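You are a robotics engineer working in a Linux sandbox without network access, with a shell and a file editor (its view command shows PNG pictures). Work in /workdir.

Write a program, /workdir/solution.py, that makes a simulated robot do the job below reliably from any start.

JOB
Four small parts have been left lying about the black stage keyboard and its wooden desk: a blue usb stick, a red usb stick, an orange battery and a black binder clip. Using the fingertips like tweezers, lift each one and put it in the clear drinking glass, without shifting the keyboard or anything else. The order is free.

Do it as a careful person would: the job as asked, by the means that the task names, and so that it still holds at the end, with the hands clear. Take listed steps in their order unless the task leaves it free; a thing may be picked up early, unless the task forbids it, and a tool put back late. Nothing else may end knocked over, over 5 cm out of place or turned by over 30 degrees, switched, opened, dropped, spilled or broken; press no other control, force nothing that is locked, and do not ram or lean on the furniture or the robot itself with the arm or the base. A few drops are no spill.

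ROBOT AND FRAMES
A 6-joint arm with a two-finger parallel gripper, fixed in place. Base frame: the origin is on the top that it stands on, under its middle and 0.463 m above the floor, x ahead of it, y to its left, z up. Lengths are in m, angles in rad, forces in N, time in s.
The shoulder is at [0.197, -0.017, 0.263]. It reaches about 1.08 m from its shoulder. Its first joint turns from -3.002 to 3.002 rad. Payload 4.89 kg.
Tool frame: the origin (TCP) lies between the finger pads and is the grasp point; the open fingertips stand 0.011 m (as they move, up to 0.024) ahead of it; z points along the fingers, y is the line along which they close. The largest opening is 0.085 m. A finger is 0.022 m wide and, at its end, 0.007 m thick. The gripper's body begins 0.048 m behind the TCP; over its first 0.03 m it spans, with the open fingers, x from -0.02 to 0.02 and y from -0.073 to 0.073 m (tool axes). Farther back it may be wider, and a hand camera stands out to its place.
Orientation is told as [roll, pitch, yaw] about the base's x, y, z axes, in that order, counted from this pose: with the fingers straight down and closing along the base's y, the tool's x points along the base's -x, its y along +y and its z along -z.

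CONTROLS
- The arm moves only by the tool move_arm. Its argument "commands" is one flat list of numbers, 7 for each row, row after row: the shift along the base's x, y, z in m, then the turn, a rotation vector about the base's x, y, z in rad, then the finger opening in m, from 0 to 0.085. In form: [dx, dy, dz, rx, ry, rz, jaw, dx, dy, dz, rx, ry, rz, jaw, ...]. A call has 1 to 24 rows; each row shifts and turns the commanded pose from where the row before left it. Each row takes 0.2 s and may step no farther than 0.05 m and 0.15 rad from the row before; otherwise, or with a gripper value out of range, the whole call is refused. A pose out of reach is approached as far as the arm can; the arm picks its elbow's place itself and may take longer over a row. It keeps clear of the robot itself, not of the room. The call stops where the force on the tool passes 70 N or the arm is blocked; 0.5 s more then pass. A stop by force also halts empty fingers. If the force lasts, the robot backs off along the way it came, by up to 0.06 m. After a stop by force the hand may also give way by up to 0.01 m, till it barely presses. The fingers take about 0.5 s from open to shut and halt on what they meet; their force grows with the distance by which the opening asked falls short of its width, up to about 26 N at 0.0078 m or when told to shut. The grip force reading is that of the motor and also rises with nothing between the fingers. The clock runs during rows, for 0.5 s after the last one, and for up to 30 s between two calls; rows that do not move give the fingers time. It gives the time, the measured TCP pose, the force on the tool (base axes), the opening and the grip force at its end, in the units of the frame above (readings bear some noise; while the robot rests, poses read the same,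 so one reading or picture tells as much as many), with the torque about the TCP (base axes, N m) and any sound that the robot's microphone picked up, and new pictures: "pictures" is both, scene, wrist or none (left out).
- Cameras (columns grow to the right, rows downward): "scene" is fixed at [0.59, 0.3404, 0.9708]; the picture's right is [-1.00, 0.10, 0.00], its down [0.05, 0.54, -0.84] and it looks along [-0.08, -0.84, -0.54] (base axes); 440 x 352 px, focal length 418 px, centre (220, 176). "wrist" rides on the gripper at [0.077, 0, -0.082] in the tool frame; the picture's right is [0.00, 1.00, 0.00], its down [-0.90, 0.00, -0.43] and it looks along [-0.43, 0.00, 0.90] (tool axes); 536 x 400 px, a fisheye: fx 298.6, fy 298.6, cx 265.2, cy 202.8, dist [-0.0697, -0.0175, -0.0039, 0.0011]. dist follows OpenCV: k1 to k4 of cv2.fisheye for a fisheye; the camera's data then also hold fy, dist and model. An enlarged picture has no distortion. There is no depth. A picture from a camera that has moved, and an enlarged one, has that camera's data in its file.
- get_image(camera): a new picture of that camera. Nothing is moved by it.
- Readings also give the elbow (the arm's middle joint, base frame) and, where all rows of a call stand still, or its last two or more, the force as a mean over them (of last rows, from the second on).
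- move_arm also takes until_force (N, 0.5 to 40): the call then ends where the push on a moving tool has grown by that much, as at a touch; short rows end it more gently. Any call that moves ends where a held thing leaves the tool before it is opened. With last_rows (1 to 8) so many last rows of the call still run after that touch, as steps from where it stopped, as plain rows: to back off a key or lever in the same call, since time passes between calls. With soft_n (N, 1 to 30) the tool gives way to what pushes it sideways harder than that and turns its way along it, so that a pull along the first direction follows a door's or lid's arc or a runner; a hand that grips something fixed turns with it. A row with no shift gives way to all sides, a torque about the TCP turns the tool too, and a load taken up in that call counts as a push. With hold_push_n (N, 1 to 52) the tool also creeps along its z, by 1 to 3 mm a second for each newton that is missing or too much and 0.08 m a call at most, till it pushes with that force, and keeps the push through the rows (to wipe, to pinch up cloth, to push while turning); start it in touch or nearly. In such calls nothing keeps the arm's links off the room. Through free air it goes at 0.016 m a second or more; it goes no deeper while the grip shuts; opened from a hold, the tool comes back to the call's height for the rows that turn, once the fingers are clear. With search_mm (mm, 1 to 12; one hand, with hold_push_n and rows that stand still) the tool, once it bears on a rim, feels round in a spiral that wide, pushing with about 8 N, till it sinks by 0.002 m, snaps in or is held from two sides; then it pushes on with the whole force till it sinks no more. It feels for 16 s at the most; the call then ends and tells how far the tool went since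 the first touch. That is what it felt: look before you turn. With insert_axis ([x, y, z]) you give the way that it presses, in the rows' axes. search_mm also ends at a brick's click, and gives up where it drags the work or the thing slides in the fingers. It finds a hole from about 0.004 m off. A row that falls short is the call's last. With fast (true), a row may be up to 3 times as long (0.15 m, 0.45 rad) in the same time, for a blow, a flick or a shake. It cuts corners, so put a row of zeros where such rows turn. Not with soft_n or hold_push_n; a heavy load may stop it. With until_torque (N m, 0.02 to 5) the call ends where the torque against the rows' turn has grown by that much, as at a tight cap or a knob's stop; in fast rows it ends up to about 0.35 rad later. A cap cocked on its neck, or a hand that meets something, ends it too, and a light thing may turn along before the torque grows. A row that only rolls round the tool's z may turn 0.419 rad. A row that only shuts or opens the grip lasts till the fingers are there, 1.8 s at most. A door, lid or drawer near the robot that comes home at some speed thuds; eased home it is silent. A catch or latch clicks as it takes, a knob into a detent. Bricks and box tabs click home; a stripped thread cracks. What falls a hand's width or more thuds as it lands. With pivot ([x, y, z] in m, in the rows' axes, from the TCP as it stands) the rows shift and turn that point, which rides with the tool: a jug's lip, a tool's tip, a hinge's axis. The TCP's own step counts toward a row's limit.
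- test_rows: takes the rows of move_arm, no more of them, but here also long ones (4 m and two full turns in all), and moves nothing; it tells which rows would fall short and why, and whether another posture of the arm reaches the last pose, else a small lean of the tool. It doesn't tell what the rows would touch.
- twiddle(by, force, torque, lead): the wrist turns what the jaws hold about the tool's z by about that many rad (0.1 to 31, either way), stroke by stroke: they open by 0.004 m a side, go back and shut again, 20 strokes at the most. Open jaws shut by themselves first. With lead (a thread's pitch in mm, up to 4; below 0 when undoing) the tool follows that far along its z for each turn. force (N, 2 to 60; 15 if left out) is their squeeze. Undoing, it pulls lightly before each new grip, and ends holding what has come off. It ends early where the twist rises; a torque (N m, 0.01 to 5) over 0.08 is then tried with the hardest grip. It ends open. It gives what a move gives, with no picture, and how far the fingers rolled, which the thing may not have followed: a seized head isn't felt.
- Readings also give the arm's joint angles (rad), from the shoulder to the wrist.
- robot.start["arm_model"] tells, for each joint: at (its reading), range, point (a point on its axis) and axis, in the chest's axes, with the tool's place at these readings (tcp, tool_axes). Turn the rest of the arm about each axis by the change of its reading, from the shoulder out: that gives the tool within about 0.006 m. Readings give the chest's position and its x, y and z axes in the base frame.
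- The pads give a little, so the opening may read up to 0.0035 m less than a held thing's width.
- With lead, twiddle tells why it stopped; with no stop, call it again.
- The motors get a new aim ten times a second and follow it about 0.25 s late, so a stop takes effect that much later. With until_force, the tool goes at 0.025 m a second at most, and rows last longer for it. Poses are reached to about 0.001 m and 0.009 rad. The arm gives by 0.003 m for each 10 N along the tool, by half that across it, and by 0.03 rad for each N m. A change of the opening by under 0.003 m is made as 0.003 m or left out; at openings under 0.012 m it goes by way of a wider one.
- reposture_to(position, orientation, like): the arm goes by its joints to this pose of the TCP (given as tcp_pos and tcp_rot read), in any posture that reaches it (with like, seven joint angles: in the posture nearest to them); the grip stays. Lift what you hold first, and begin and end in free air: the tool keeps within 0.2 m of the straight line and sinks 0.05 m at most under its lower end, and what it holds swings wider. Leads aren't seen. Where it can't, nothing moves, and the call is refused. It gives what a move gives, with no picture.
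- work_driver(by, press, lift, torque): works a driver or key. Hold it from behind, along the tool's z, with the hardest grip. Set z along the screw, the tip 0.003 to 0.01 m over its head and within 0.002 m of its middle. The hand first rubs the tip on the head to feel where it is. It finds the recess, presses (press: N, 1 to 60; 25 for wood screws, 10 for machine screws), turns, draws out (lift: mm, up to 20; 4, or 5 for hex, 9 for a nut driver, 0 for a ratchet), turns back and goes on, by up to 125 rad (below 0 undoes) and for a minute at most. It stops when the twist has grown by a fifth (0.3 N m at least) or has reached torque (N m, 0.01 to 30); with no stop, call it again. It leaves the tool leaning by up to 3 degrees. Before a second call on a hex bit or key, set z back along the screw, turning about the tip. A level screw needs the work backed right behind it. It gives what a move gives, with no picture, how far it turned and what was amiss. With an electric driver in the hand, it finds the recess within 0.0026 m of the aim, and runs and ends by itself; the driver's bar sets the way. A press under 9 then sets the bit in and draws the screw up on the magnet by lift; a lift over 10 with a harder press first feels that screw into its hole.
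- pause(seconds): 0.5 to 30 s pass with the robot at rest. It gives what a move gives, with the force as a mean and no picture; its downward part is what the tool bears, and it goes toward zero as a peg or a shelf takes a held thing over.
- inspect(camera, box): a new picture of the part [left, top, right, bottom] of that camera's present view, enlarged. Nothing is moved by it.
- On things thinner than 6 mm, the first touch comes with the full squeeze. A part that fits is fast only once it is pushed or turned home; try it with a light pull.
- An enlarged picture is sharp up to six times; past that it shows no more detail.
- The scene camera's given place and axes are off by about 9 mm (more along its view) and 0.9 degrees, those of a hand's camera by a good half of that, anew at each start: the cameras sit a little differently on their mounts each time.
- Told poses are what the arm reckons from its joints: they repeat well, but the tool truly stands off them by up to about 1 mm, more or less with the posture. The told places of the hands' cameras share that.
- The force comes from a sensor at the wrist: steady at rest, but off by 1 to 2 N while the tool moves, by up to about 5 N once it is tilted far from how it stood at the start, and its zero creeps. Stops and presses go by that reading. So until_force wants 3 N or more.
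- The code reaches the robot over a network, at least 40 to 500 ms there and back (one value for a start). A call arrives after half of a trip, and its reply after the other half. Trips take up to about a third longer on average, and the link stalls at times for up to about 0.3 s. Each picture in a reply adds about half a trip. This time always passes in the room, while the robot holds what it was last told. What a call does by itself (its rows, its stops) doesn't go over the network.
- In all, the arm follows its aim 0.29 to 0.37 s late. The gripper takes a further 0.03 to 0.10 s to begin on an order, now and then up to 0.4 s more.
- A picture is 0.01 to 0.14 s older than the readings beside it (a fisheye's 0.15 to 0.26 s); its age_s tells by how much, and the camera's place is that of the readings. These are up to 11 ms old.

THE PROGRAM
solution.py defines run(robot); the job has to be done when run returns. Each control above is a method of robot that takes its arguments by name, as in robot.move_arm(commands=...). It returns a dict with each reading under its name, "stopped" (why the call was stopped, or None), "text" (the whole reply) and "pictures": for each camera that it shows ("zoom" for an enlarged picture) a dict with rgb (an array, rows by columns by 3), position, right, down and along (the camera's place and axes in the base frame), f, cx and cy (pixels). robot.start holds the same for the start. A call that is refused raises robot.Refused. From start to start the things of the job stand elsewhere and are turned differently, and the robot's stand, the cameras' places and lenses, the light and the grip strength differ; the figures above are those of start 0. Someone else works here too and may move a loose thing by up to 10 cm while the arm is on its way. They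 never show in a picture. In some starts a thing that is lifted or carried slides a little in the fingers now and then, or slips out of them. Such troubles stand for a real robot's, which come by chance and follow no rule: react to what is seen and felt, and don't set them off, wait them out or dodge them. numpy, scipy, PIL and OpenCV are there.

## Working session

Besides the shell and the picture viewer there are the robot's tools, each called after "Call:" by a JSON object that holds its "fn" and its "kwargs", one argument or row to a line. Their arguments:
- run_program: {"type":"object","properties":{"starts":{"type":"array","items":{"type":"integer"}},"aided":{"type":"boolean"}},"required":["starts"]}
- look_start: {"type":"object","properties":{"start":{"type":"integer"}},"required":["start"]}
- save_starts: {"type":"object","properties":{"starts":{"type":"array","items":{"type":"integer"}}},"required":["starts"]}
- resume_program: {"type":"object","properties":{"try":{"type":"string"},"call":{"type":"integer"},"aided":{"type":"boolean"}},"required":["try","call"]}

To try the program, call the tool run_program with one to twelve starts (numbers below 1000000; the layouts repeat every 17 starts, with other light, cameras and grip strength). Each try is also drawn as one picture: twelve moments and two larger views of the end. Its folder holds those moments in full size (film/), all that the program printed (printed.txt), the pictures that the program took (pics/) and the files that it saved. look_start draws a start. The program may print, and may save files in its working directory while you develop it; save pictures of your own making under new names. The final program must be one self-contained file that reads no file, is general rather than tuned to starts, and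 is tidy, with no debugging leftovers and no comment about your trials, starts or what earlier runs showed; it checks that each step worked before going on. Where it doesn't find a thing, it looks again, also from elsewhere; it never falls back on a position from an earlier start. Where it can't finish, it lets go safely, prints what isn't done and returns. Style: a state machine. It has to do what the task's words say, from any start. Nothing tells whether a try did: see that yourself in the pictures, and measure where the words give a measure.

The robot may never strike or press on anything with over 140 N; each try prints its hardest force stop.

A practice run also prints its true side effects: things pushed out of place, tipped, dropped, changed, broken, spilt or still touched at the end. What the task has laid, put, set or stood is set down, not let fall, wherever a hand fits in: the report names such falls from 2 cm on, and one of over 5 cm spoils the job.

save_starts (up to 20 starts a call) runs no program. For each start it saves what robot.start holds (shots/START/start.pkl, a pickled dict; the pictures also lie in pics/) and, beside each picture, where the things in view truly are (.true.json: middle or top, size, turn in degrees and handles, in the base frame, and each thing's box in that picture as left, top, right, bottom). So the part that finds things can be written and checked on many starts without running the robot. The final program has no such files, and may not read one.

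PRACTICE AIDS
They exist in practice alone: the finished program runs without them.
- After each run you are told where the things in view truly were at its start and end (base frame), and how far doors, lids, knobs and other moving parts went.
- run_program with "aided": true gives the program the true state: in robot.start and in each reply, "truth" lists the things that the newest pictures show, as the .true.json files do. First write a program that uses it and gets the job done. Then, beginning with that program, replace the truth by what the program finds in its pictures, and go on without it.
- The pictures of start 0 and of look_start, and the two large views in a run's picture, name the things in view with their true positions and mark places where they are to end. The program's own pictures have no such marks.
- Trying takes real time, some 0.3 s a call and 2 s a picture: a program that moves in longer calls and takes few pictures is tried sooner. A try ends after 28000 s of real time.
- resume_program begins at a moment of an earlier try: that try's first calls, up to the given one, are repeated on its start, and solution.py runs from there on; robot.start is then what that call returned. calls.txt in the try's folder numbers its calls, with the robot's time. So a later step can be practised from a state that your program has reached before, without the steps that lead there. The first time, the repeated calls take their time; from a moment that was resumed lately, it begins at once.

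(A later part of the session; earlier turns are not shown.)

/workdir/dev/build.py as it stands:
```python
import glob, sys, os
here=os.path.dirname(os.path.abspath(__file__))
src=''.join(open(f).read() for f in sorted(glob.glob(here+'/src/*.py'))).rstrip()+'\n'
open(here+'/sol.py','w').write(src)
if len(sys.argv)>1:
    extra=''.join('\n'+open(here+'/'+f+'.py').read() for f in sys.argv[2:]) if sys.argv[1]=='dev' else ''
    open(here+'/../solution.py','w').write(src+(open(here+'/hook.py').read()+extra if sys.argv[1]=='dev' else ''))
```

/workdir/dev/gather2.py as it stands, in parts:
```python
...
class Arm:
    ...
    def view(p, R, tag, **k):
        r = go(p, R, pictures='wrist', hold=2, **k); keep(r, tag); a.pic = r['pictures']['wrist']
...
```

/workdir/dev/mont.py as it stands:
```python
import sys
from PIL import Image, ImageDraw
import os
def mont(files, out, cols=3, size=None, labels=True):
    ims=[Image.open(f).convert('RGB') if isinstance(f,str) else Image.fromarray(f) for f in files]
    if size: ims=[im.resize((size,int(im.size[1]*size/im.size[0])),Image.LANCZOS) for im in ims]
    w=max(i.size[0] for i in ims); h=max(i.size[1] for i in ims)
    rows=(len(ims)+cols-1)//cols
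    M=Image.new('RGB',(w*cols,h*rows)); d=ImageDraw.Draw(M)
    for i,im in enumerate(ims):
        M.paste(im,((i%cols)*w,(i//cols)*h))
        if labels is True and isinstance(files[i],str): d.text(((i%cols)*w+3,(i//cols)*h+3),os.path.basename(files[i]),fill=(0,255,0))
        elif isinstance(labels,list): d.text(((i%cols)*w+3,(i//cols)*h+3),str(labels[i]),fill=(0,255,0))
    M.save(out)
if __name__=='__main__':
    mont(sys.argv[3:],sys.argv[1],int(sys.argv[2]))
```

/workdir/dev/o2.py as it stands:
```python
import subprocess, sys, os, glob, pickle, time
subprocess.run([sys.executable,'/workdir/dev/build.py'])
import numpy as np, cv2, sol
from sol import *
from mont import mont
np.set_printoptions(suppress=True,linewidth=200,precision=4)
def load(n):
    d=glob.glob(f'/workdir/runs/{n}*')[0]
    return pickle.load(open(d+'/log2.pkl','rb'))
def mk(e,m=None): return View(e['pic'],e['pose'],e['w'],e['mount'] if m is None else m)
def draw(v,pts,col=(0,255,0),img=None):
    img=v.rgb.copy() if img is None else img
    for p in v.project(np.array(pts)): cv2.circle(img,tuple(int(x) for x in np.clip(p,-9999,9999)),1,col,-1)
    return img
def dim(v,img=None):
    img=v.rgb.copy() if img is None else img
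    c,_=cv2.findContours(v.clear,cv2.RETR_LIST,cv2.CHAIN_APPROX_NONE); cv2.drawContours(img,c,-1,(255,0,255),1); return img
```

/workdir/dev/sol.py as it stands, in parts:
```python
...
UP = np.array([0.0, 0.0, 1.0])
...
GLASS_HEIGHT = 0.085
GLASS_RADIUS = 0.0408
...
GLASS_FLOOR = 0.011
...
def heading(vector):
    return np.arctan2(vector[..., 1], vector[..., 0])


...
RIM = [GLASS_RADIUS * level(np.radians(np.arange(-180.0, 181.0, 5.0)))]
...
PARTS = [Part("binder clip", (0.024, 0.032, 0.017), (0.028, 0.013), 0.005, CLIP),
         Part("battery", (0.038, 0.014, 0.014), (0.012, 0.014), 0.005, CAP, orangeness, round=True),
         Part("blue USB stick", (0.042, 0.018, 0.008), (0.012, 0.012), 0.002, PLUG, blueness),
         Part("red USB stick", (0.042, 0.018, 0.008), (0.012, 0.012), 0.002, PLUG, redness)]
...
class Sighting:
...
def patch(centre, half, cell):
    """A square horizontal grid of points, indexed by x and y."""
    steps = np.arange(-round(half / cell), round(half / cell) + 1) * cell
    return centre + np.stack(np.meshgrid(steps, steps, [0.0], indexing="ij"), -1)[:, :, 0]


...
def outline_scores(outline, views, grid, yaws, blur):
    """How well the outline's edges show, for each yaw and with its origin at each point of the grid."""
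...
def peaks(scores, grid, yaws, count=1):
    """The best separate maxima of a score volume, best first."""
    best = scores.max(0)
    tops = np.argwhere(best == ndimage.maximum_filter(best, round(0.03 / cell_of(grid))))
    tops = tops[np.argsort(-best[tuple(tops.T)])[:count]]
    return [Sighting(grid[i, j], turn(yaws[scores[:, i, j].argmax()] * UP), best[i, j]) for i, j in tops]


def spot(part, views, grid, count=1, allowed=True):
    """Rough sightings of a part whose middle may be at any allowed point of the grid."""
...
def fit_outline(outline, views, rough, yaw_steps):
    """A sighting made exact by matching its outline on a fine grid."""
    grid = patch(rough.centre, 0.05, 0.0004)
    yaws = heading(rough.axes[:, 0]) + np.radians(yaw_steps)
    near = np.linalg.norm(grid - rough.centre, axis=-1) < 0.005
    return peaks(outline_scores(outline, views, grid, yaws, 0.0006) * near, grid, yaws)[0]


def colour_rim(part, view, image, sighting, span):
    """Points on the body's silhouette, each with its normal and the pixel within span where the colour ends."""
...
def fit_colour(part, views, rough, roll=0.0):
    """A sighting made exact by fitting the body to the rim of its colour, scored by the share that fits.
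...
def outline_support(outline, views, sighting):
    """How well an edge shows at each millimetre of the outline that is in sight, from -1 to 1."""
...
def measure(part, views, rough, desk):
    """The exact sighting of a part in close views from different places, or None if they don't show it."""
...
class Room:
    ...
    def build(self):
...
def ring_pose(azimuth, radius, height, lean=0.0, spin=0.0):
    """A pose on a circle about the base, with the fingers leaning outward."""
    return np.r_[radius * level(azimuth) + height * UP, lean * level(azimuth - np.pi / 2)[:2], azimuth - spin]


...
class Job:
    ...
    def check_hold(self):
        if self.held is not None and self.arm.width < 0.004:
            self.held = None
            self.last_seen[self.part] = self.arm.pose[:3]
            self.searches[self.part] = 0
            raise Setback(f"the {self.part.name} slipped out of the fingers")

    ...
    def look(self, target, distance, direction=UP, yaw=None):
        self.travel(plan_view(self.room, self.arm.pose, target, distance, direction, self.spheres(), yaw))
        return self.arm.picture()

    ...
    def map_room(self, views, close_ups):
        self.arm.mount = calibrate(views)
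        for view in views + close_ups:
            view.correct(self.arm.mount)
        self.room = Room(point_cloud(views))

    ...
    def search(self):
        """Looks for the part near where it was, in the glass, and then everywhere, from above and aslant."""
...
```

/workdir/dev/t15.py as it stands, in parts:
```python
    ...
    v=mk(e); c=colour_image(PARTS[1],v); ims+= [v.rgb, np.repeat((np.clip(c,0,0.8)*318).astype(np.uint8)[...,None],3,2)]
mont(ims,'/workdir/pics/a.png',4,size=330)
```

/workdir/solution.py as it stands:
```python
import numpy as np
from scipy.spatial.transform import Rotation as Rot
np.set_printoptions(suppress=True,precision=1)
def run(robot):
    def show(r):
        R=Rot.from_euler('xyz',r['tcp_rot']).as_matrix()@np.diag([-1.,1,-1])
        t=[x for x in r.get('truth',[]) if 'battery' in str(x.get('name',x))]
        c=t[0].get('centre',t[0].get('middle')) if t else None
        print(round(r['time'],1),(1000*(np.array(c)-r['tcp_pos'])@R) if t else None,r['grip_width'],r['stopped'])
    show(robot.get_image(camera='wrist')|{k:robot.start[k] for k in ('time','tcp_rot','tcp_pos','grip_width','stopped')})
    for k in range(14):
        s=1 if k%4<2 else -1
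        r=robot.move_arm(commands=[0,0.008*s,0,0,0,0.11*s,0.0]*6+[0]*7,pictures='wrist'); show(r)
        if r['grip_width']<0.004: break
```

```bash
cd /workdir/dev && cat > ed.py <<'EOF'
def sub(f,a,b,c=1):
    import glob
    p=glob.glob('/workdir/dev/src/'+f+'*')[0]; s=open(p).read(); assert s.count(a)>=1,(f,a); open(p,'w').write(s.replace(a,b,c))
EOF
python - <<'EOF'
from ed import sub
sub('d','''
    @property
    def travel_height(self):
        """Nothing travels lower than this, wherever the glass was last seen."""
        return self.desk + GLASS_HEIGHT + 0.015
''','')
sub('d','''        self.glass = None
        self.build()''','''        self.glass = None
        self.travel_height = self.desk + GLASS_HEIGHT + 0.015      # clears the glass, wherever it is put
        self.build()''')
sub('a','''RELEASE_PLAY = 0.004''','''SURVEY_HEIGHT = 0.66    # until the room is mapped the hand stays up here, above everything on the desk
RELEASE_PLAY = 0.004''')
sub('e','ring_pose(heading(arm.pose), 0.52, 0.66)','ring_pose(heading(arm.pose), 0.52, SURVEY_HEIGHT)')
sub('e','ring_pose(each, 0.54, 0.66, 0.1)','ring_pose(each, 0.54, SURVEY_HEIGHT, 0.1)')
sub('e','0.62 + 0.06 * (count % 2), 0.73, 0.44','0.62 + 0.06 * (count % 2), SURVEY_HEIGHT + 0.07, 0.44')
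sub('e','''        self.map_room(views, close_ups)
        first, last''','''        self.map_room(views, close_ups)
        self.room.travel_height = SURVEY_HEIGHT - 0.025
        first, last''')
sub('e','views.append(self.look(target, 0.36, yaw=heading(target) - spin))','''distance = SURVEY_HEIGHT + 0.09 - target[2]
            views.append(self.look(target, distance, yaw=heading(target) - spin))''')
sub('e','for offset in (-0.35, -0.12, 0.12, 0.35):','for offset in (-0.55, -0.3, -0.05, 0.2):')
sub('e','''    def follow(self, goals, step=0.04, **options):
        """Moves through the poses in straight lines and comes to rest; tells whether it got there."""
''','''    def off_by(self, pose):
        return np.linalg.norm((self.pose - pose)[:3])

    def follow(self, goals, step=0.04, **options):
        """Moves through the poses in straight lines and comes to rest; tells whether nothing stopped it."""
''')
sub('e','''        return np.linalg.norm((self.pose - poses[-1])[:3]) < 0.004

    def feel(self, goal, step=0.005):
        """A slow straight move that ends at the first touch; tells whether it got there without one."""
        return self.follow([goal], step, until_force=3.0)
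''','''        return True

    def feel(self, goal, step=0.005):
        """A slow straight move that ends at a touch felt twice in one place; tells whether there was none."""
        stop = None
        while not self.follow([goal], step, until_force=3.0):
            if stop is not None and self.off_by(stop) < 0.003:
                return False
            stop = self.pose
        return True
''')
sub('e','''        arrived = self.arm.follow(goals, step)
        self.check_hold()
        if not arrived:
''','''        arrived = self.arm.follow(goals, step)
        if arrived and self.arm.off_by(goals[-1]) > 0.002:
            arrived = self.arm.follow(goals[-1:], 0.005) and self.arm.off_by(goals[-1]) < 0.004
        self.check_hold()
        if not arrived:
''')
sub('c','''def fit_colour(part, views, rough, roll=0.0):
    """A sighting made exact by fitting the body to the rim of its colour, scored by the share that fits.

    Any print on a flat top face has to coincide in the first and the last view, which fixes the height.
    """''','''def fit_colour(part, views, rough, roll=0.0, resting=False):
    """A sighting made exact by fitting the body to the rim of its colour, scored by the share that fits.

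    A resting part is level at the rough height. Otherwise any print on a flat top face fixes the height:
    it has to coincide in the first and the last view.
    """''')
sub('c','''        rims = [colour_rim(part, view''','''        spread[[2, 4]] *= 0.002 if resting else 1
        rims = [colour_rim(part, view''')
sub('c','''    start = Sighting(crossing, spots[0].axes, 0.0)
    exact = fit_colour(part, views, start)
''','''    resting = part.round and crossing[2] < desk + 0.03
    if resting:
        ray = crossing - views[-1].origin
        crossing = crossing + ray * (desk + part.body[2] / 2 - crossing[2]) / ray[2]
    start = Sighting(crossing, spots[0].axes, 0.0)
    exact = fit_colour(part, views, start, resting=resting)
''')
sub('d','on_desk = foot[2] < room.desk + (0.007 if part.round else 0.003) and normal[2] > (0.97 if part.round else 0.995)','on_desk = foot[2] < room.desk + 0.003 and normal[2] > 0.995')
sub('c','''        grid = patch(np.r_[rough.centre[:2], desk + part.body[2] / 2], 0.07, 0.0008)
        exact = fit_outline(part.outline, views, spot(part, views, grid)[0], np.arange(-4, 4.1, 0.5))
''','''        grid = patch(np.r_[rough.centre[:2], desk + part.body[2] / 2], 0.07, 0.0008)
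        exact = fit_outline(part.outline, views, spot(part, views, grid)[0], np.arange(-4, 4.1, 0.5))
''')
EOF
cat > t18.py <<'EOF'
from o2 import *
import re
for n in ('009','010_start6','010_start14'):
    D=load(n); L=D['log']; tr=open(glob.glob(f'/workdir/runs/{n}*')[0]+'/trace.txt').read().split('\n'); st=''
    for l in tr:
        if '==' in l: st=l
        m=re.search(r'measure \[(\d+), (\d+)\] \(\[([^\]]*)\]',l)
        if m and 'battery' in st:
            c=np.array(m[3].split(),float); r=measure(PARTS[1],[mk(L[int(m[1])]),mk(L[int(m[2])])],Sighting(c,np.eye(3),0),D['desk'])
            print(n,c,r.centre,np.degrees(Rotation.from_matrix(r.axes).as_euler('xyz')).round(1),round(r.score,2))
EOF
python t18.py; python build.py dev
```

```text
009 [ 0.4421 -0.6559  0.3123] [ 0.4412 -0.655   0.3087] [  0.    0.  135.1] 0.96
009 [ 0.438  -0.5062  0.3125] [ 0.4386 -0.5073  0.3087] [  0.  -0. -49.] 1.0
009 [ 0.4096 -0.4829  0.3126] [ 0.4103 -0.4841  0.3087] [ -0.    0.  -49.7] 0.94
009 [ 0.3985 -0.4813  0.3132] [ 0.3992 -0.4826  0.3087] [ -0.    0.  -50.4] 0.93
009 [ 0.4029 -0.4858  0.3115] [ 0.4036 -0.4865  0.3087] [ -0.   -0.  -50.6] 0.99
009 [ 0.4028 -0.4858  0.3126] [ 0.4034 -0.4868  0.3087] [ -0.   -0.  -50.7] 1.0
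010_start6 [ 0.4402 -0.6542  0.316 ] [ 0.4409 -0.6547  0.3086] [ -0.    0.  135.1] 0.96
010_start6 [ 0.4412 -0.6567  0.3117] [ 0.4407 -0.6558  0.3086] [  0.   -0.  134.7] 1.0
010_start6 [ 0.3738 -0.5886  0.3103] [ 0.3743 -0.5882  0.3086] [-0.  -0.  21.9] 0.99
010_start6 [ 0.4576 -0.4781  0.3121] [ 0.4592 -0.4781  0.3086] [ 0.  -0.   4.9] 0.88
010_start6 [ 0.4377 -0.4698  0.3155] [ 0.4361 -0.4698  0.3086] [0. 0. 2.] 0.91
010_start6 [ 0.4364 -0.4741  0.3092] [ 0.4365 -0.4741  0.3086] [0.  0.  2.3] 1.0
010_start14 [ 0.4406 -0.6547  0.3106] [ 0.441  -0.6552  0.3083] [  0.    0.  135.1] 0.93
```

```bash
cd /workdir/dev && python - <<'EOF'
from ed import sub
sub('e','''        stop = None
        while not self.follow([goal], step, until_force=3.0):
            if stop is not None and self.off_by(stop) < 0.003:
                return False
            stop = self.pose
        return True
''','''        stops = []
        while not self.follow([goal], step, until_force=3.0):
            if len(stops) == 2 or any(self.off_by(stop) < 0.003 for stop in stops):
                return False
            stops.append(self.pose)
        return True
''')
EOF
python build.py dev
```

```text
(no output)
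```

Call:
{"fn": "run_program", "kwargs": {
  "starts": [8,18,20,22]
}}

```text
start 8: the program ran to its end; ended at 262 s after 142 calls; force stops 0; side effects: none; picture: runs/012_start8/film.png
truly, at the start (base frame, m): usb stick middle [0.673, -0.275, 0.419], turned 135.0 degrees; drinking glass middle [0.432, -0.487, 0.345], turned -4.0 degrees; usb stick middle [0.79, -0.194, 0.401], turned 131.0 degrees; rechargeable battery middle [0.438, -0.651, 0.309], turned 135.0 degrees; binder clip middle [0.342, -0.572, 0.31], turned -56.0 degrees; keyboard power switch middle [0.605, -0.293, 0.424], turned to 11.0 degrees (shut -11.0, open 11.0); channel seven treble knob middle [0.617, -0.496, 0.559], turned to 135.0 degrees (shut 0.0, open 270.0); channel seven bass knob middle [0.638, -0.477, 0.552], turned to 195.0 degrees (shut 0.0, open 270.0); channel seven pan knob middle [0.658, -0.458, 0.544], turned to 135.0 degrees (shut 0.0, open 270.0); channel seven fader middle [0.676, -0.442, 0.536], slid to 0.06 (shut 0.0, open 0.06); channel six treble knob middle [0.636, -0.516, 0.559], turned to 165.0 degrees (shut 0.0, open 270.0); channel six bass knob middle [0.656, -0.497, 0.552], turned to 225.0 degrees (shut 0.0, open 270.0); channel six pan knob middle [0.677, -0.478, 0.544], turned to 135.0 degrees (shut 0.0, open 270.0); channel six fader middle [0.694, -0.462, 0.536], slid to 0.06 (shut 0.0, open 0.06)
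truly, at the end (base frame, m): usb stick middle [0.435, -0.484, 0.333], turned 135.0 degrees; drinking glass middle [0.432, -0.487, 0.345], turned -4.0 degrees; usb stick middle [0.438, -0.487, 0.341], turned 129.0 degrees; rechargeable battery middle [0.445, -0.476, 0.323], turned 136.0 degrees; binder clip middle [0.437, -0.482, 0.318], turned -56.0 degrees; channel seven treble knob middle [0.617, -0.496, 0.559], turned to 135.0 degrees (shut 0.0, open 270.0); channel seven bass knob middle [0.638, -0.477, 0.552], turned to 195.0 degrees (shut 0.0, open 270.0); channel six treble knob middle [0.636, -0.516, 0.559], turned to 165.0 degrees (shut 0.0, open 270.0); channel seven pan knob middle [0.658, -0.458, 0.544], turned to 135.0 degrees (shut 0.0, open 270.0); channel six bass knob middle [0.656, -0.497, 0.552], turned to 225.0 degrees (shut 0.0, open 270.0); keyboard power switch middle [0.605, -0.293, 0.424], turned to 11.0 degrees (shut -11.0, open 11.0); channel five treble knob middle [0.654, -0.536, 0.559], turned to 195.0 degrees (shut 0.0, open 270.0); controller stop button middle [0.68, -0.393, 0.52], slid to -0.0 (shut 0.0, open 0.002); channel six pan knob middle [0.677, -0.478, 0.544], turned to 135.0 degrees (shut 0.0, open 270.0); channel five bass knob middle [0.675, -0.517, 0.552], turned to 135.0 degrees (shut 0.0, open 270.0); controller record button middle [0.694, -0.379, 0.515], slid to -0.0 (shut 0.0, open 0.002)
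truly, parts that move: keyboard power switch turns from -11 (shut) to 11 (open) degrees: 11 at the start, 11 to 11 on the way, 11 at the end; channel seven treble knob turns from 0 (shut) to 270 (open) degrees: 135 at the start, 135 to 135 on the way, 135 at the end; channel seven bass knob turns from 0 (shut) to 270 (open) degrees: 195 at the start, 195 to 195 on the way, 195 at the end; channel seven pan knob turns from 0 (shut) to 270 (open) degrees: 135 at the start, 135 to 135 on the way, 135 at the end; channel seven fader slides from 0 (shut) to 60 (open) mm: 60 at the start, 60 to 60 on the way, 60 at the end; channel six treble knob turns from 0 (shut) to 270 (open) degrees: 165 at the start, 165 to 165 on the way, 165 at the end; channel six bass knob turns from 0 (shut) to 270 (open) degrees: 225 at the start, 225 to 225 on the way, 225 at the end; channel six pan knob turns from 0 (shut) to 270 (open) degrees: 135 at the start, 135 to 135 on the way, 135 at the end
All four parts are in the glass.

start 18: the program ran to its end; ended at 252 s after 138 calls; force stops 0; side effects: none; picture: runs/012_start18/film.png
truly, at the start (base frame, m): usb stick middle [0.673, -0.275, 0.419], turned 135.0 degrees; drinking glass middle [0.455, -0.429, 0.345], turned -51.0 degrees; usb stick middle [0.79, -0.194, 0.401], turned 131.0 degrees; rechargeable battery middle [0.438, -0.651, 0.309], turned 135.0 degrees; binder clip middle [0.327, -0.491, 0.31], turned -22.0 degrees; keyboard power switch middle [0.605, -0.293, 0.424], turned to 11.0 degrees (shut -11.0, open 11.0); controller play button middle [0.665, -0.407, 0.526], slid to -0.0 (shut 0.0, open 0.002); white master button middle [0.592, -0.473, 0.552], slid to -0.0 (shut 0.0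, open 0.002); controller stop button middle [0.68, -0.393, 0.52], slid to -0.0 (shut 0.0, open 0.002); controller record button middle [0.694, -0.379, 0.515], slid to -0.0 (shut 0.0, open 0.002); channel seven pan knob middle [0.658, -0.458, 0.544], turned to 135.0 degrees (shut 0.0, open 270.0); channel seven bass knob middle [0.638, -0.477, 0.552], turned to 195.0 degrees (shut 0.0, open 270.0); channel seven fader middle [0.676, -0.442, 0.536], slid to 0.06 (shut 0.0, open 0.06); channel seven treble knob middle [0.617, -0.496, 0.559], turned to 135.0 degrees (shut 0.0, open 270.0); channel seven mute button middle [0.737, -0.384, 0.507], slid to -0.0 (shut 0.0, open 0.002); very high a sharp key middle [0.731, -0.235, 0.396], turned to -0.0 degrees (shut 0.0, open 3.0)
truly, at the end (base frame, m): usb stick middle [0.469, -0.439, 0.331], turned 130.0 degrees; drinking glass middle [0.456, -0.428, 0.345], turned -51.0 degrees; usb stick middle [0.459, -0.425, 0.339], turned 129.0 degrees; rechargeable battery middle [0.466, -0.421, 0.323], turned 150.0 degrees; binder clip middle [0.455, -0.423, 0.318], turned -24.0 degrees; white master button middle [0.592, -0.473, 0.552], slid to -0.0 (shut 0.0, open 0.002); channel seven treble knob middle [0.617, -0.496, 0.559], turned to 135.0 degrees (shut 0.0, open 270.0); channel seven bass knob middle [0.638, -0.477, 0.552], turned to 195.0 degrees (shut 0.0, open 270.0); controller play button middle [0.665, -0.407, 0.526], slid to -0.0 (shut 0.0, open 0.002); keyboard power switch middle [0.605, -0.293, 0.424], turned to 11.0 degrees (shut -11.0, open 11.0); channel seven pan knob middle [0.658, -0.458, 0.544], turned to 135.0 degrees (shut 0.0, open 270.0); channel six treble knob middle [0.636, -0.516, 0.559], turned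 to 165.0 degrees (shut 0.0, open 270.0); channel six bass knob middle [0.656, -0.497, 0.552], turned to 225.0 degrees (shut 0.0, open 270.0); controller stop button middle [0.68, -0.393, 0.52], slid to -0.0 (shut 0.0, open 0.002); channel seven fader middle [0.676, -0.442, 0.536], slid to 0.06 (shut 0.0, open 0.06); channel six pan knob middle [0.677, -0.478, 0.544], turned to 135.0 degrees (shut 0.0, open 270.0)
truly, parts that move: keyboard power switch turns from -11 (shut) to 11 (open) degrees: 11 at the start, 11 to 11 on the way, 11 at the end; controller play button slides from 0 (shut) to 2 (open) mm: -0 at the start, -0 to -0 on the way, -0 at the end; white master button slides from 0 (shut) to 2 (open) mm: -0 at the start, -0 to -0 on the way, -0 at the end; controller stop button slides from 0 (shut) to 2 (open) mm: -0 at the start, -0 to -0 on the way, -0 at the end; controller record button slides from 0 (shut) to 2 (open) mm: -0 at the start, -0 to -0 on the way, -0 at the end; channel seven pan knob turns from 0 (shut) to 270 (open) degrees: 135 at the start, 135 to 135 on the way, 135 at the end; channel seven bass knob turns from 0 (shut) to 270 (open) degrees: 195 at the start, 195 to 195 on the way, 195 at the end; channel seven fader slides from 0 (shut) to 60 (open) mm: 60 at the start, 60 to 60 on the way, 60 at the end
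All four parts are in the glass.

start 20: the program ran to its end; ended at 291 s after 156 calls; force stops 0; side effects: none; picture: runs/012_start20/film.png
truly, at the start (base frame, m): usb stick middle [0.637, -0.31, 0.419], turned 135.0 degrees; drinking glass middle [0.419, -0.426, 0.345], turned -141.0 degrees; usb stick middle [0.754, -0.229, 0.401], turned 131.0 degrees; rechargeable battery middle [0.403, -0.686, 0.309], turned 135.0 degrees; binder clip middle [0.287, -0.569, 0.31], turned -152.0 degrees; highest c key middle [0.691, -0.229, 0.384], turned to -0.0 degrees (shut 0.0, open 2.0); keyboard power switch middle [0.57, -0.328, 0.424], turned to 11.0 degrees (shut -11.0, open 11.0); very high b key middle [0.713, -0.237, 0.384], turned to -0.0 degrees (shut 0.0, open 2.0); very high a sharp key middle [0.696, -0.27, 0.396], turned to -0.0 degrees (shut 0.0, open 3.0); very high a key middle [0.731, -0.255, 0.384], turned to -0.0 degrees (shut 0.0, open 2.0); very high g sharp key middle [0.715, -0.289, 0.396], turned to -0.0 degrees (shut 0.0, open 3.0); very high g key middle [0.748, -0.273, 0.384], turned to -0.0 degrees (shut 0.0, open 2.0); very high f sharp key middle [0.734, -0.307, 0.396], turned to -0.0 degrees (shut 0.0, open 3.0)
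truly, at the end (base frame, m): usb stick middle [0.433, -0.419, 0.327], turned 122.0 degrees; drinking glass middle [0.419, -0.426, 0.345], turned -141.0 degrees; usb stick middle [0.431, -0.416, 0.338], turned 131.0 degrees; rechargeable battery middle [0.426, -0.432, 0.324], turned 145.0 degrees; binder clip middle [0.417, -0.43, 0.318], turned -160.0 degrees; white master button middle [0.557, -0.509, 0.552], slid to -0.0 (shut 0.0, open 0.002); channel seven treble knob middle [0.582, -0.531, 0.559], turned to 135.0 degrees (shut 0.0, open 270.0); channel seven bass knob middle [0.602, -0.512, 0.552], turned to 195.0 degrees (shut 0.0, open 270.0); keyboard power switch middle [0.57, -0.328, 0.424], turned to 11.0 degrees (shut -11.0, open 11.0); channel seven pan knob middle [0.623, -0.493, 0.544], turned to 135.0 degrees (shut 0.0, open 270.0); channel six treble knob middle [0.6, -0.551, 0.559], turned to 165.0 degrees (shut 0.0, open 270.0); channel seven fader middle [0.64, -0.477, 0.536], slid to 0.06 (shut 0.0, open 0.06); channel six bass knob middle [0.621, -0.532, 0.552], turned to 225.0 degrees (shut 0.0, open 270.0); channel six pan knob middle [0.641, -0.513, 0.544], turned to 135.0 degrees (shut 0.0, open 270.0); channel five treble knob middle [0.619, -0.571, 0.559], turned to 195.0 degrees (shut 0.0, open 270.0); channel six fader middle [0.659, -0.497, 0.536], slid to 0.06 (shut 0.0, open 0.06)
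truly, parts that move: highest c key turns from 0 (shut) to 2 (open) degrees: -0 at the start, -0 to -0 on the way, -0 at the end; keyboard power switch turns from -11 (shut) to 11 (open) degrees: 11 at the start, 11 to 11 on the way, 11 at the end; very high b key turns from 0 (shut) to 2 (open) degrees: -0 at the start, -0 to -0 on the way, -0 at the end; very high a sharp key turns from 0 (shut) to 3 (open) degrees: -0 at the start, -0 to -0 on the way, -0 at the end; very high a key turns from 0 (shut) to 2 (open) degrees: -0 at the start, -0 to 0.1 on the way, -0 at the end; very high g sharp key turns from 0 (shut) to 3 (open) degrees: -0 at the start, -0 to -0 on the way, -0 at the end; very high g key turns from 0 (shut) to 2 (open) degrees: -0 at the start, -0 to -0 on the way, -0 at the end; very high f sharp key turns from 0 (shut) to 3 (open) degrees: -0 at the start, -0 to -0 on the way, -0 at the end
pinch: the binder clip has been moved
All four parts are in the glass.

start 22: the program ran to its end; ended at 305 s after 161 calls; force stops 0; side effects: none; picture: runs/012_start22/film.png
truly, at the start (base frame, m): usb stick middle [0.673, -0.346, 0.419], turned 135.0 degrees; drinking glass middle [0.489, -0.473, 0.345], turned -143.0 degrees; usb stick middle [0.79, -0.264, 0.401], turned 131.0 degrees; rechargeable battery middle [0.438, -0.721, 0.309], turned 135.0 degrees; binder clip middle [0.322, -0.62, 0.31], turned 103.0 degrees; keyboard power switch middle [0.605, -0.363, 0.424], turned to 11.0 degrees (shut -11.0, open 11.0); white master button middle [0.592, -0.544, 0.552], slid to -0.0 (shut 0.0, open 0.002); controller play button middle [0.665, -0.477, 0.526], slid to -0.0 (shut 0.0, open 0.002); controller stop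 button middle [0.68, -0.463, 0.52], slid to -0.0 (shut 0.0, open 0.002); controller record button middle [0.694, -0.45, 0.515], slid to -0.0 (shut 0.0, open 0.002); channel seven treble knob middle [0.617, -0.566, 0.559], turned to 135.0 degrees (shut 0.0, open 270.0); channel seven bass knob middle [0.638, -0.547, 0.552], turned to 195.0 degrees (shut 0.0, open 270.0); channel seven pan knob middle [0.658, -0.528, 0.544], turned to 135.0 degrees (shut 0.0, open 270.0); channel seven fader middle [0.676, -0.512, 0.536], slid to 0.06 (shut 0.0, open 0.06); channel six treble knob middle [0.636, -0.587, 0.559], turned to 165.0 degrees (shut 0.0, open 270.0); very high a sharp key middle [0.731, -0.305, 0.396], turned to -0.0 degrees (shut 0.0, open 3.0)
truly, at the end (base frame, m): usb stick middle [0.488, -0.489, 0.328], turned 168.0 degrees; drinking glass middle [0.489, -0.473, 0.345], turned -143.0 degrees; usb stick middle [0.501, -0.465, 0.342], turned 122.0 degrees; rechargeable battery middle [0.481, -0.477, 0.326], turned -141.0 degrees; binder clip middle [0.485, -0.475, 0.318], turned 100.0 degrees; white master button middle [0.592, -0.544, 0.552], slid to -0.0 (shut 0.0, open 0.002); keyboard power switch middle [0.605, -0.363, 0.424], turned to 11.0 degrees (shut -11.0, open 11.0); channel seven treble knob middle [0.617, -0.566, 0.559], turned to 135.0 degrees (shut 0.0, open 270.0); controller play button middle [0.665, -0.477, 0.526], slid to -0.0 (shut 0.0, open 0.002); channel seven bass knob middle [0.638, -0.547, 0.552], turned to 195.0 degrees (shut 0.0, open 270.0); controller stop button middle [0.68, -0.463, 0.52], slid to -0.0 (shut 0.0, open 0.002); channel seven pan knob middle [0.658, -0.528, 0.544], turned to 135.0 degrees (shut 0.0, open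 270.0); channel seven fader middle [0.676, -0.512, 0.536], slid to 0.06 (shut 0.0, open 0.06); controller record button middle [0.694, -0.45, 0.515], slid to -0.0 (shut 0.0, open 0.002); channel six treble knob middle [0.636, -0.587, 0.559], turned to 165.0 degrees (shut 0.0, open 270.0); channel six bass knob middle [0.656, -0.568, 0.552], turned to 225.0 degrees (shut 0.0, open 270.0)
truly, parts that move: keyboard power switch turns from -11 (shut) to 11 (open) degrees: 11 at the start, 11 to 11 on the way, 11 at the end; white master button slides from 0 (shut) to 2 (open) mm: -0 at the start, -0 to -0 on the way, -0 at the end; controller play button slides from 0 (shut) to 2 (open) mm: -0 at the start, -0 to -0 on the way, -0 at the end; controller stop button slides from 0 (shut) to 2 (open) mm: -0 at the start, -0 to -0 on the way, -0 at the end; controller record button slides from 0 (shut) to 2 (open) mm: -0 at the start, -0 to -0 on the way, -0 at the end; channel seven treble knob turns from 0 (shut) to 270 (open) degrees: 135 at the start, 135 to 135 on the way, 135 at the end; channel seven bass knob turns from 0 (shut) to 270 (open) degrees: 195 at the start, 195 to 195 on the way, 195 at the end; channel seven pan knob turns from 0 (shut) to 270 (open) degrees: 135 at the start, 135 to 135 on the way, 135 at the end
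carry: the glass's place is unsure
All four parts are in the glass.
```

```bash
cd /workdir && cat > dev/summ.py <<'EOF'
import sys,glob,re,os,numpy as np
for d in sorted(sum((glob.glob(f'/workdir/runs/{a}*') for a in sys.argv[1:]),[])):
    if not os.path.exists(d+'/trace.txt'): continue
    tr=open(d+'/trace.txt').read().split('\n'); st=''; out=[]; m=f=None; n=0
    for l in tr:
        if '==' in l: st=l.split('== ')[1].split(' [')[0]
        if 'measure' in l and 'None' not in l: m=re.findall(r'[-\d.]+',l.split('(')[1])
        if 'feel' in l: f=l
        if 'grip 0.0 ' in l:
            z=float(re.search(r' z ([\d.]+)',f)[1]); e=f.split('[')[2].split()
            out.append(f"{st[6:9]} {m[2][2:]}/{m[3]}/{m[4]} s{m[6]} z{z:.4f} Fz{l.split(',')[-1][:-1].strip()}" if st[6:9] in('red','blu') else f"{st[6:9]} s{m[6]}")
        if 'heard' in l: out.append('<'+st[:11]+':'+l.split('heard:')[1].strip()[:20]+'>')
        if 'feel False' in l and not st.startswith('gauge'): out.append('<touch '+st[:11]+'>')
        if 'spot' in l and st.startswith('confirm'): out.append('c'+l.split(')')[0].split()[-1])
        if 'spot' in l and st.startswith('survey'): out.append('S'+'/'.join(x.split()[-1] for x in l.split(')')[:-1]))
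    print(os.path.basename(d),' '.join(out))
EOF
python dev/summ.py 012; grep -v "plan_route\|plan_view" runs/012_start22/trace.txt | grep -B14 -A8 "unsure" | cut -c1-190;  grep -A12 "== pinch red" runs/012_start20/trace.txt | cut -c1-170
```

```text
012_start18 S0.62/0.30 S0.18/0.07 S0.20/0.02 S0.23/0.02 bin s0.72 c0.66 bat s0.91 c0.25 blu 4209/-0.1/-7.9 s1.00 z0.4428 Fz0.9 c0.20 red 4024/2.1/-0.5 s1.00 z0.4237 Fz1.3 c0.35
012_start20 S0.59/0.34 S0.15/0.08 S0.19/0.03 S0.24/0.02 bin s0.58 c0.61 bat s0.91 c0.12 blu 4192/0.5/-6.7 s1.00 z0.4415 Fz0.3 c0.24 red 4008/-0.3/0. s1.00 z0.4221 Fz0.8 c0.23
012_start22 S0.62/0.31 S0.15/0.08 S0.12/0.03 S0.19/0.03 bin s0.77 c0.69 bat s1.00 c0.28 blu 4189/0.1/-6.7 s1.00 z0.4403 Fz1.1 c0.21 red 4016/-0.6/-0.4 s1.00 z0.4247 Fz1.0 c0.22
012_start8 S0.50/0.31 S0.17/0.07 S0.17/0.03 S0.22/0.02 bin s0.70 c0.63 bat s0.91 c0.25 blu 4188/-0.2/-6.2 s1.00 z0.4400 Fz1.1 c0.32 red 4017/-0.4/-0.7 s0.98 z0.4232 Fz1.5 c0.33
[104.0 c54 r156]    grip 0.0 -> 0.032 F 36.9 [-0.1, 0.1, 0.5]
[106.6 c55 r159] == carry binder clip [ 0.3295 -0.619   0.4286  0.0011  0.0043  0.215 ] w 0.032
[106.6 c55 r159]    plan_insertion  [ 0.4929 -0.4754  0.4302  0.      0.      0.215 ] [ 0.4929 -0.4754  0.371   0.      0.      0.215 ] 0.2s
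[110.2 c57 r164]    find_rim [25] None 0.1s
[113.8 c59 r171]    find_rim [26] [ 0.4874 -0.4739  0.3865] 0.1s
[113.8 c59 r171]    plan_insertion  [ 0.4914 -0.4719  0.4302  0.      0.      0.2508] [ 0.4914 -0.4719  0.371   0.      0.      0.2508] 0.2s
[117.5 c61 r177]    find_rim [27] None 0.1s
[121.0 c63 r183]    find_rim [28] [ 0.4874 -0.4739  0.3865] 0.1s
[121.0 c63 r183]    plan_insertion  [ 0.4914 -0.4719  0.4302  0.      0.      0.2508] [ 0.4914 -0.4719  0.371   0.      0.      0.2508] 0.2s
[124.8 c65 r191]    find_rim [29] None 0.2s
[128.4 c67 r198]    find_rim [30] [ 0.4874 -0.4739  0.3865] 0.1s
[128.4 c67 r198]    plan_insertion  [ 0.4914 -0.4719  0.4302  0.      0.      0.2508] [ 0.4914 -0.4719  0.371   0.      0.      0.2508] 0.2s
[132.1 c69 r206]    find_rim [31] None 0.1s
[135.7 c71 r211]    find_rim [32] [ 0.4874 -0.4739  0.3865] 0.1s
[135.7 c71 r211]    EXC Setback("the glass's place is unsure")
[135.7 c71 r211] == recover binder clip [ 0.5285 -0.456   0.6039  0.0039 -0.0016  0.4   ] w 0.032
[135.7 c71 r211] == carry binder clip [ 0.5285 -0.456   0.6039  0.0039 -0.0016  0.4   ] w 0.032
[135.7 c71 r211]    plan_insertion  [ 0.4914 -0.4719  0.4302  0.      0.      0.2508] [ 0.4914 -0.4719  0.371   0.      0.      0.2508] 0.2s
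[139.4 c73 r218]    find_rim [33] None 0.1s
[142.9 c75 r224]    find_rim [34] [ 0.4874 -0.4739  0.3865] 0.1s
[142.9 c75 r225]    plan_insertion  [ 0.4914 -0.4719  0.4302  0.      0.      0.2508] [ 0.4914 -0.4719  0.371   0.      0.      0.2508] 0.2s
[146.7 c77 r230]    find_rim [35] [ 0.4893 -0.4731  0.3865] 0.1s
[148.4 c78 r231] == insert binder clip [ 0.4931 -0.4705  0.4301  0.0046 -0.0019  0.249 ] w 0.032
[255.9 c138 r352] == pinch red USB stick [ 0.753  -0.2314  0.4723  0.0007  0.0099 -2.424 ] w 0.0319
[258.2 c139 r354]    feel True err mm [ 0.   0.1 -0.2  2.8 -3.9 -1.3] z 0.45 F [-0.9, 0.0, 0.1]
[258.2 c141 r357]    spot [64] ([ 0.7529 -0.2308  0.4008] [ 0.  0. 36.] 0.34) 0.1s
[261.3 c142 r359]    feel True err mm [ 0.4 -0.3  0.1  2.8 -3.9 -1.3] z 0.4263 F [-0.3, -0.2, 0.2]
[263.6 c143 r361]    feel True err mm [-0.5  0.2 -0.1 -4.9 -1.3 -1.3] z 0.4221 F [-0.7, 0.5, 0.1]
[265.4 c144 r364]    grip 0.0 -> 0.0179 F 24.4 [-1.1, -0.3, 0.8]
[267.4 c145 r368] == carry red USB stick [ 0.7531 -0.2315  0.4721  0.0048 -0.0024 -2.415 ] w 0.0179
[267.4 c145 r368]    plan_insertion  [ 0.4213 -0.4253  0.4326  0.      0.     -2.415 ] [ 0.4213 -0.4253  0.3741  0.      0.     -2.415 ] 0.1s
[272.5 c147 r378]    find_rim [65] [ 0.4193 -0.4251  0.3867] 0.0s
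[274.4 c148 r380] == insert red USB stick [ 0.4218 -0.4228  0.4318  0.0033 -0.0037 -2.41  ] w 0.0179
[279.6 c149 r387]    feel True err mm [ 0.4  0.1  0.7 -1.5 -1.3 -1. ] z 0.3748 F [0.0, 0.1, -0.4]
[279.6 c150 r388]    rim_surrounds_hand  True 0.0s
[281.8 c151 r392]    grip 0.0219 -> 0.022 F 0.1 [-0.4, -0.2, -0.2]
```

```bash
cd /workdir/dev && cat > t14.py <<'EOF'
from o2 import *
D=load('012_start22'); L=D['log']
g=np.array([0.489,-0.473,0.3865])
ims=[]
for k in (25,27,35,26):
    v=mk(L[k]); ims.append(dim(v,draw(v,g+np.array(RIM[0])[::4])))
    grid=patch(g,0.075,0.0015)
    for r in peaks(outline_scores(RIM,[v],grid,[0.0],0.0015),grid,[0.0],2):
        e=fit_outline(RIM,[v],r,[0.0]); s=outline_support(RIM,[v],e)
        print(k,r.centre,r.score,e.centre,len(s),np.percentile(s,[10,22,35,50]) if len(s) else None)
mont(ims,'/workdir/pics/a.png',2)
EOF
python t14.py
```

```text
25 [ 0.4785 -0.473   0.3865] 0.42165694 [ 0.4781 -0.4714  0.3865] 217 [-0.018   0.0928  0.2793  0.4078]
25 [ 0.4365 -0.4025  0.3865] 0.14732881 [ 0.4393 -0.4001  0.3865] 288 [-0.1005 -0.0377 -0.0104  0.0139]
27 [ 0.477  -0.473   0.3865] 0.42457956 [ 0.477  -0.4714  0.3865] 219 [-0.0069  0.0492  0.2425  0.4122]
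27 [ 0.4365 -0.4025  0.3865] 0.14584461 [ 0.4401 -0.3993  0.3865] 288 [-0.084  -0.034  -0.0027  0.0348]
35 [ 0.489  -0.473   0.3865] 0.46645495 [ 0.4894 -0.4734  0.3865] 205 [0.3087 0.4047 0.5229 0.6062]
35 [ 0.438  -0.401   0.3865] 0.14728956 [ 0.4416 -0.3978  0.3865] 288 [-0.1038 -0.0425 -0.0086  0.0342]
26 [ 0.4875 -0.4745  0.3865] 0.76038665 [ 0.4875 -0.4741  0.3865] 288 [0.5346 0.7088 0.7494 0.7886]
26 [ 0.4395 -0.404   0.3865] 0.13984035 [ 0.4351 -0.404   0.3865] 288 [-0.066  -0.0094  0.0269  0.0814]
```

View /workdir/pics/a.png

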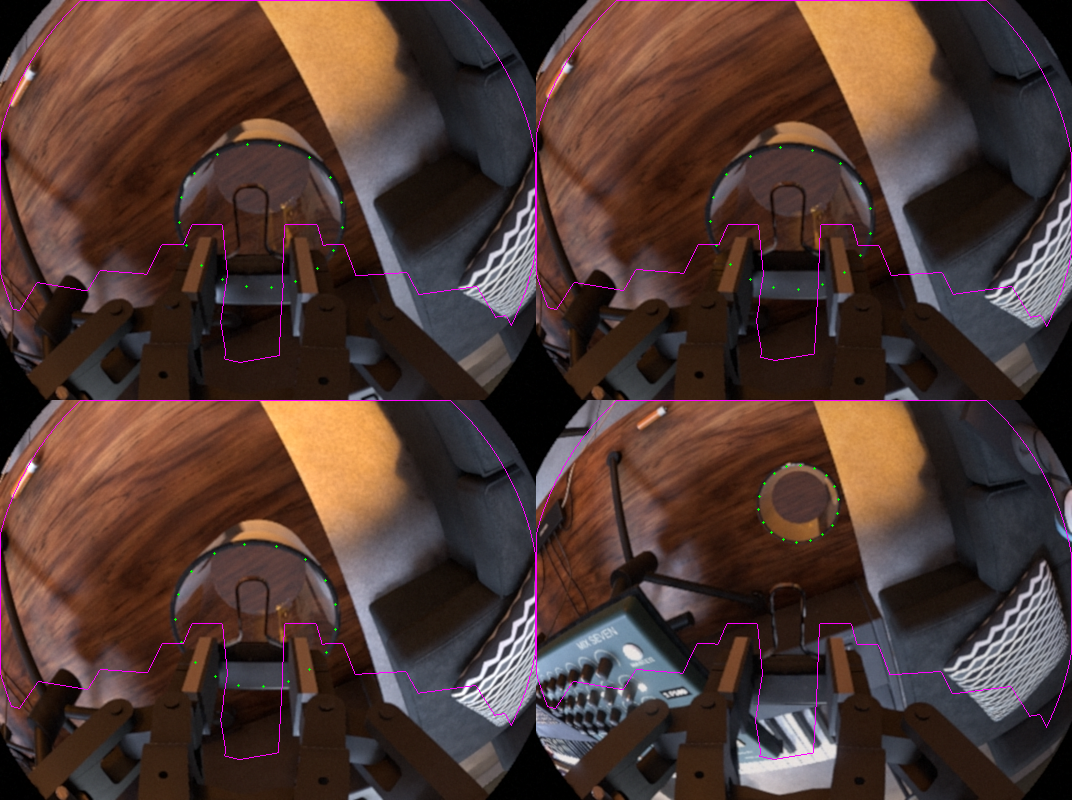

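```bash
cd /workdir/dev && cat > t19.py <<'EOF'
from o2 import *
import re
pos={p.name:[] for p in PARTS}; neg={p.name:[] for p in PARTS}
for d in sorted(sum((glob.glob(f'/workdir/runs/{a}*') for a in sys.argv[1:]),[])):
    D=load(os.path.basename(d)); L=D['log']; tr=open(d+'/trace.txt').read().split('\n'); st=''; inside=set(); g=None
    for l in tr:
        if '==' in l:
            st=l.split('== ')[1].split(' [')[0]
            if st.startswith('confirm'): inside.add(st[8:])
        m=re.search(r'find_rim \[.*?\] \[([^\]]*)\]',l)
        if m: g=np.array(m[1].split(),float)
        m=re.search(r'spot \[(\d+)\]',l)
        if m and st.startswith('confirm'):
            v=mk(L[int(m[1])]); floor=g-(GLASS_HEIGHT-GLASS_FLOOR)*UP
            for part in PARTS:
                grid = patch(floor + (0.015 if part.colour else part.body[2] / 2) * UP, 0.06, 0.0008)
                within = np.linalg.norm((grid - floor)[..., :2], axis=-1) < GLASS_RADIUS - 0.008
                (pos if part.name in inside else neg)[part.name].append(round(float(spot(part,[v],grid,1,within)[0].score),2))
for p in PARTS: print(p.name,'in',sorted(pos[p.name]),'\n   out',sorted(neg[p.name]))
EOF
python t19.py 010 012
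```

```text
binder clip in [0.3, 0.32, 0.33, 0.33, 0.33, 0.33, 0.35, 0.35, 0.36, 0.37, 0.38, 0.38, 0.39, 0.41, 0.42, 0.42, 0.42, 0.46, 0.46, 0.52, 0.58, 0.61, 0.62, 0.63, 0.64, 0.66, 0.69] 
   out []
battery in [0.04, 0.06, 0.09, 0.12, 0.15, 0.16, 0.16, 0.19, 0.22, 0.25, 0.25, 0.26, 0.28, 0.29, 0.29, 0.31] 
   out [0.03, 0.03, 0.03, 0.04, 0.04, 0.04, 0.04, 0.05, 0.05, 0.06, 0.07]
blue USB stick in [0.01, 0.03, 0.05, 0.13, 0.14, 0.19, 0.2, 0.21, 0.24, 0.24, 0.25, 0.25, 0.28, 0.28, 0.32] 
   out [0.0, 0.0, 0.0, 0.0, 0.0, 0.0, 0.0, 0.0, 0.01, 0.01, 0.01, 0.01]
red USB stick in [0.22, 0.23, 0.24, 0.25, 0.3, 0.31, 0.33, 0.35] 
   out [0.03, 0.03, 0.04, 0.04, 0.04, 0.04, 0.04, 0.04, 0.04, 0.04, 0.05, 0.05, 0.05, 0.05, 0.05, 0.05, 0.06, 0.07, 0.07]
```

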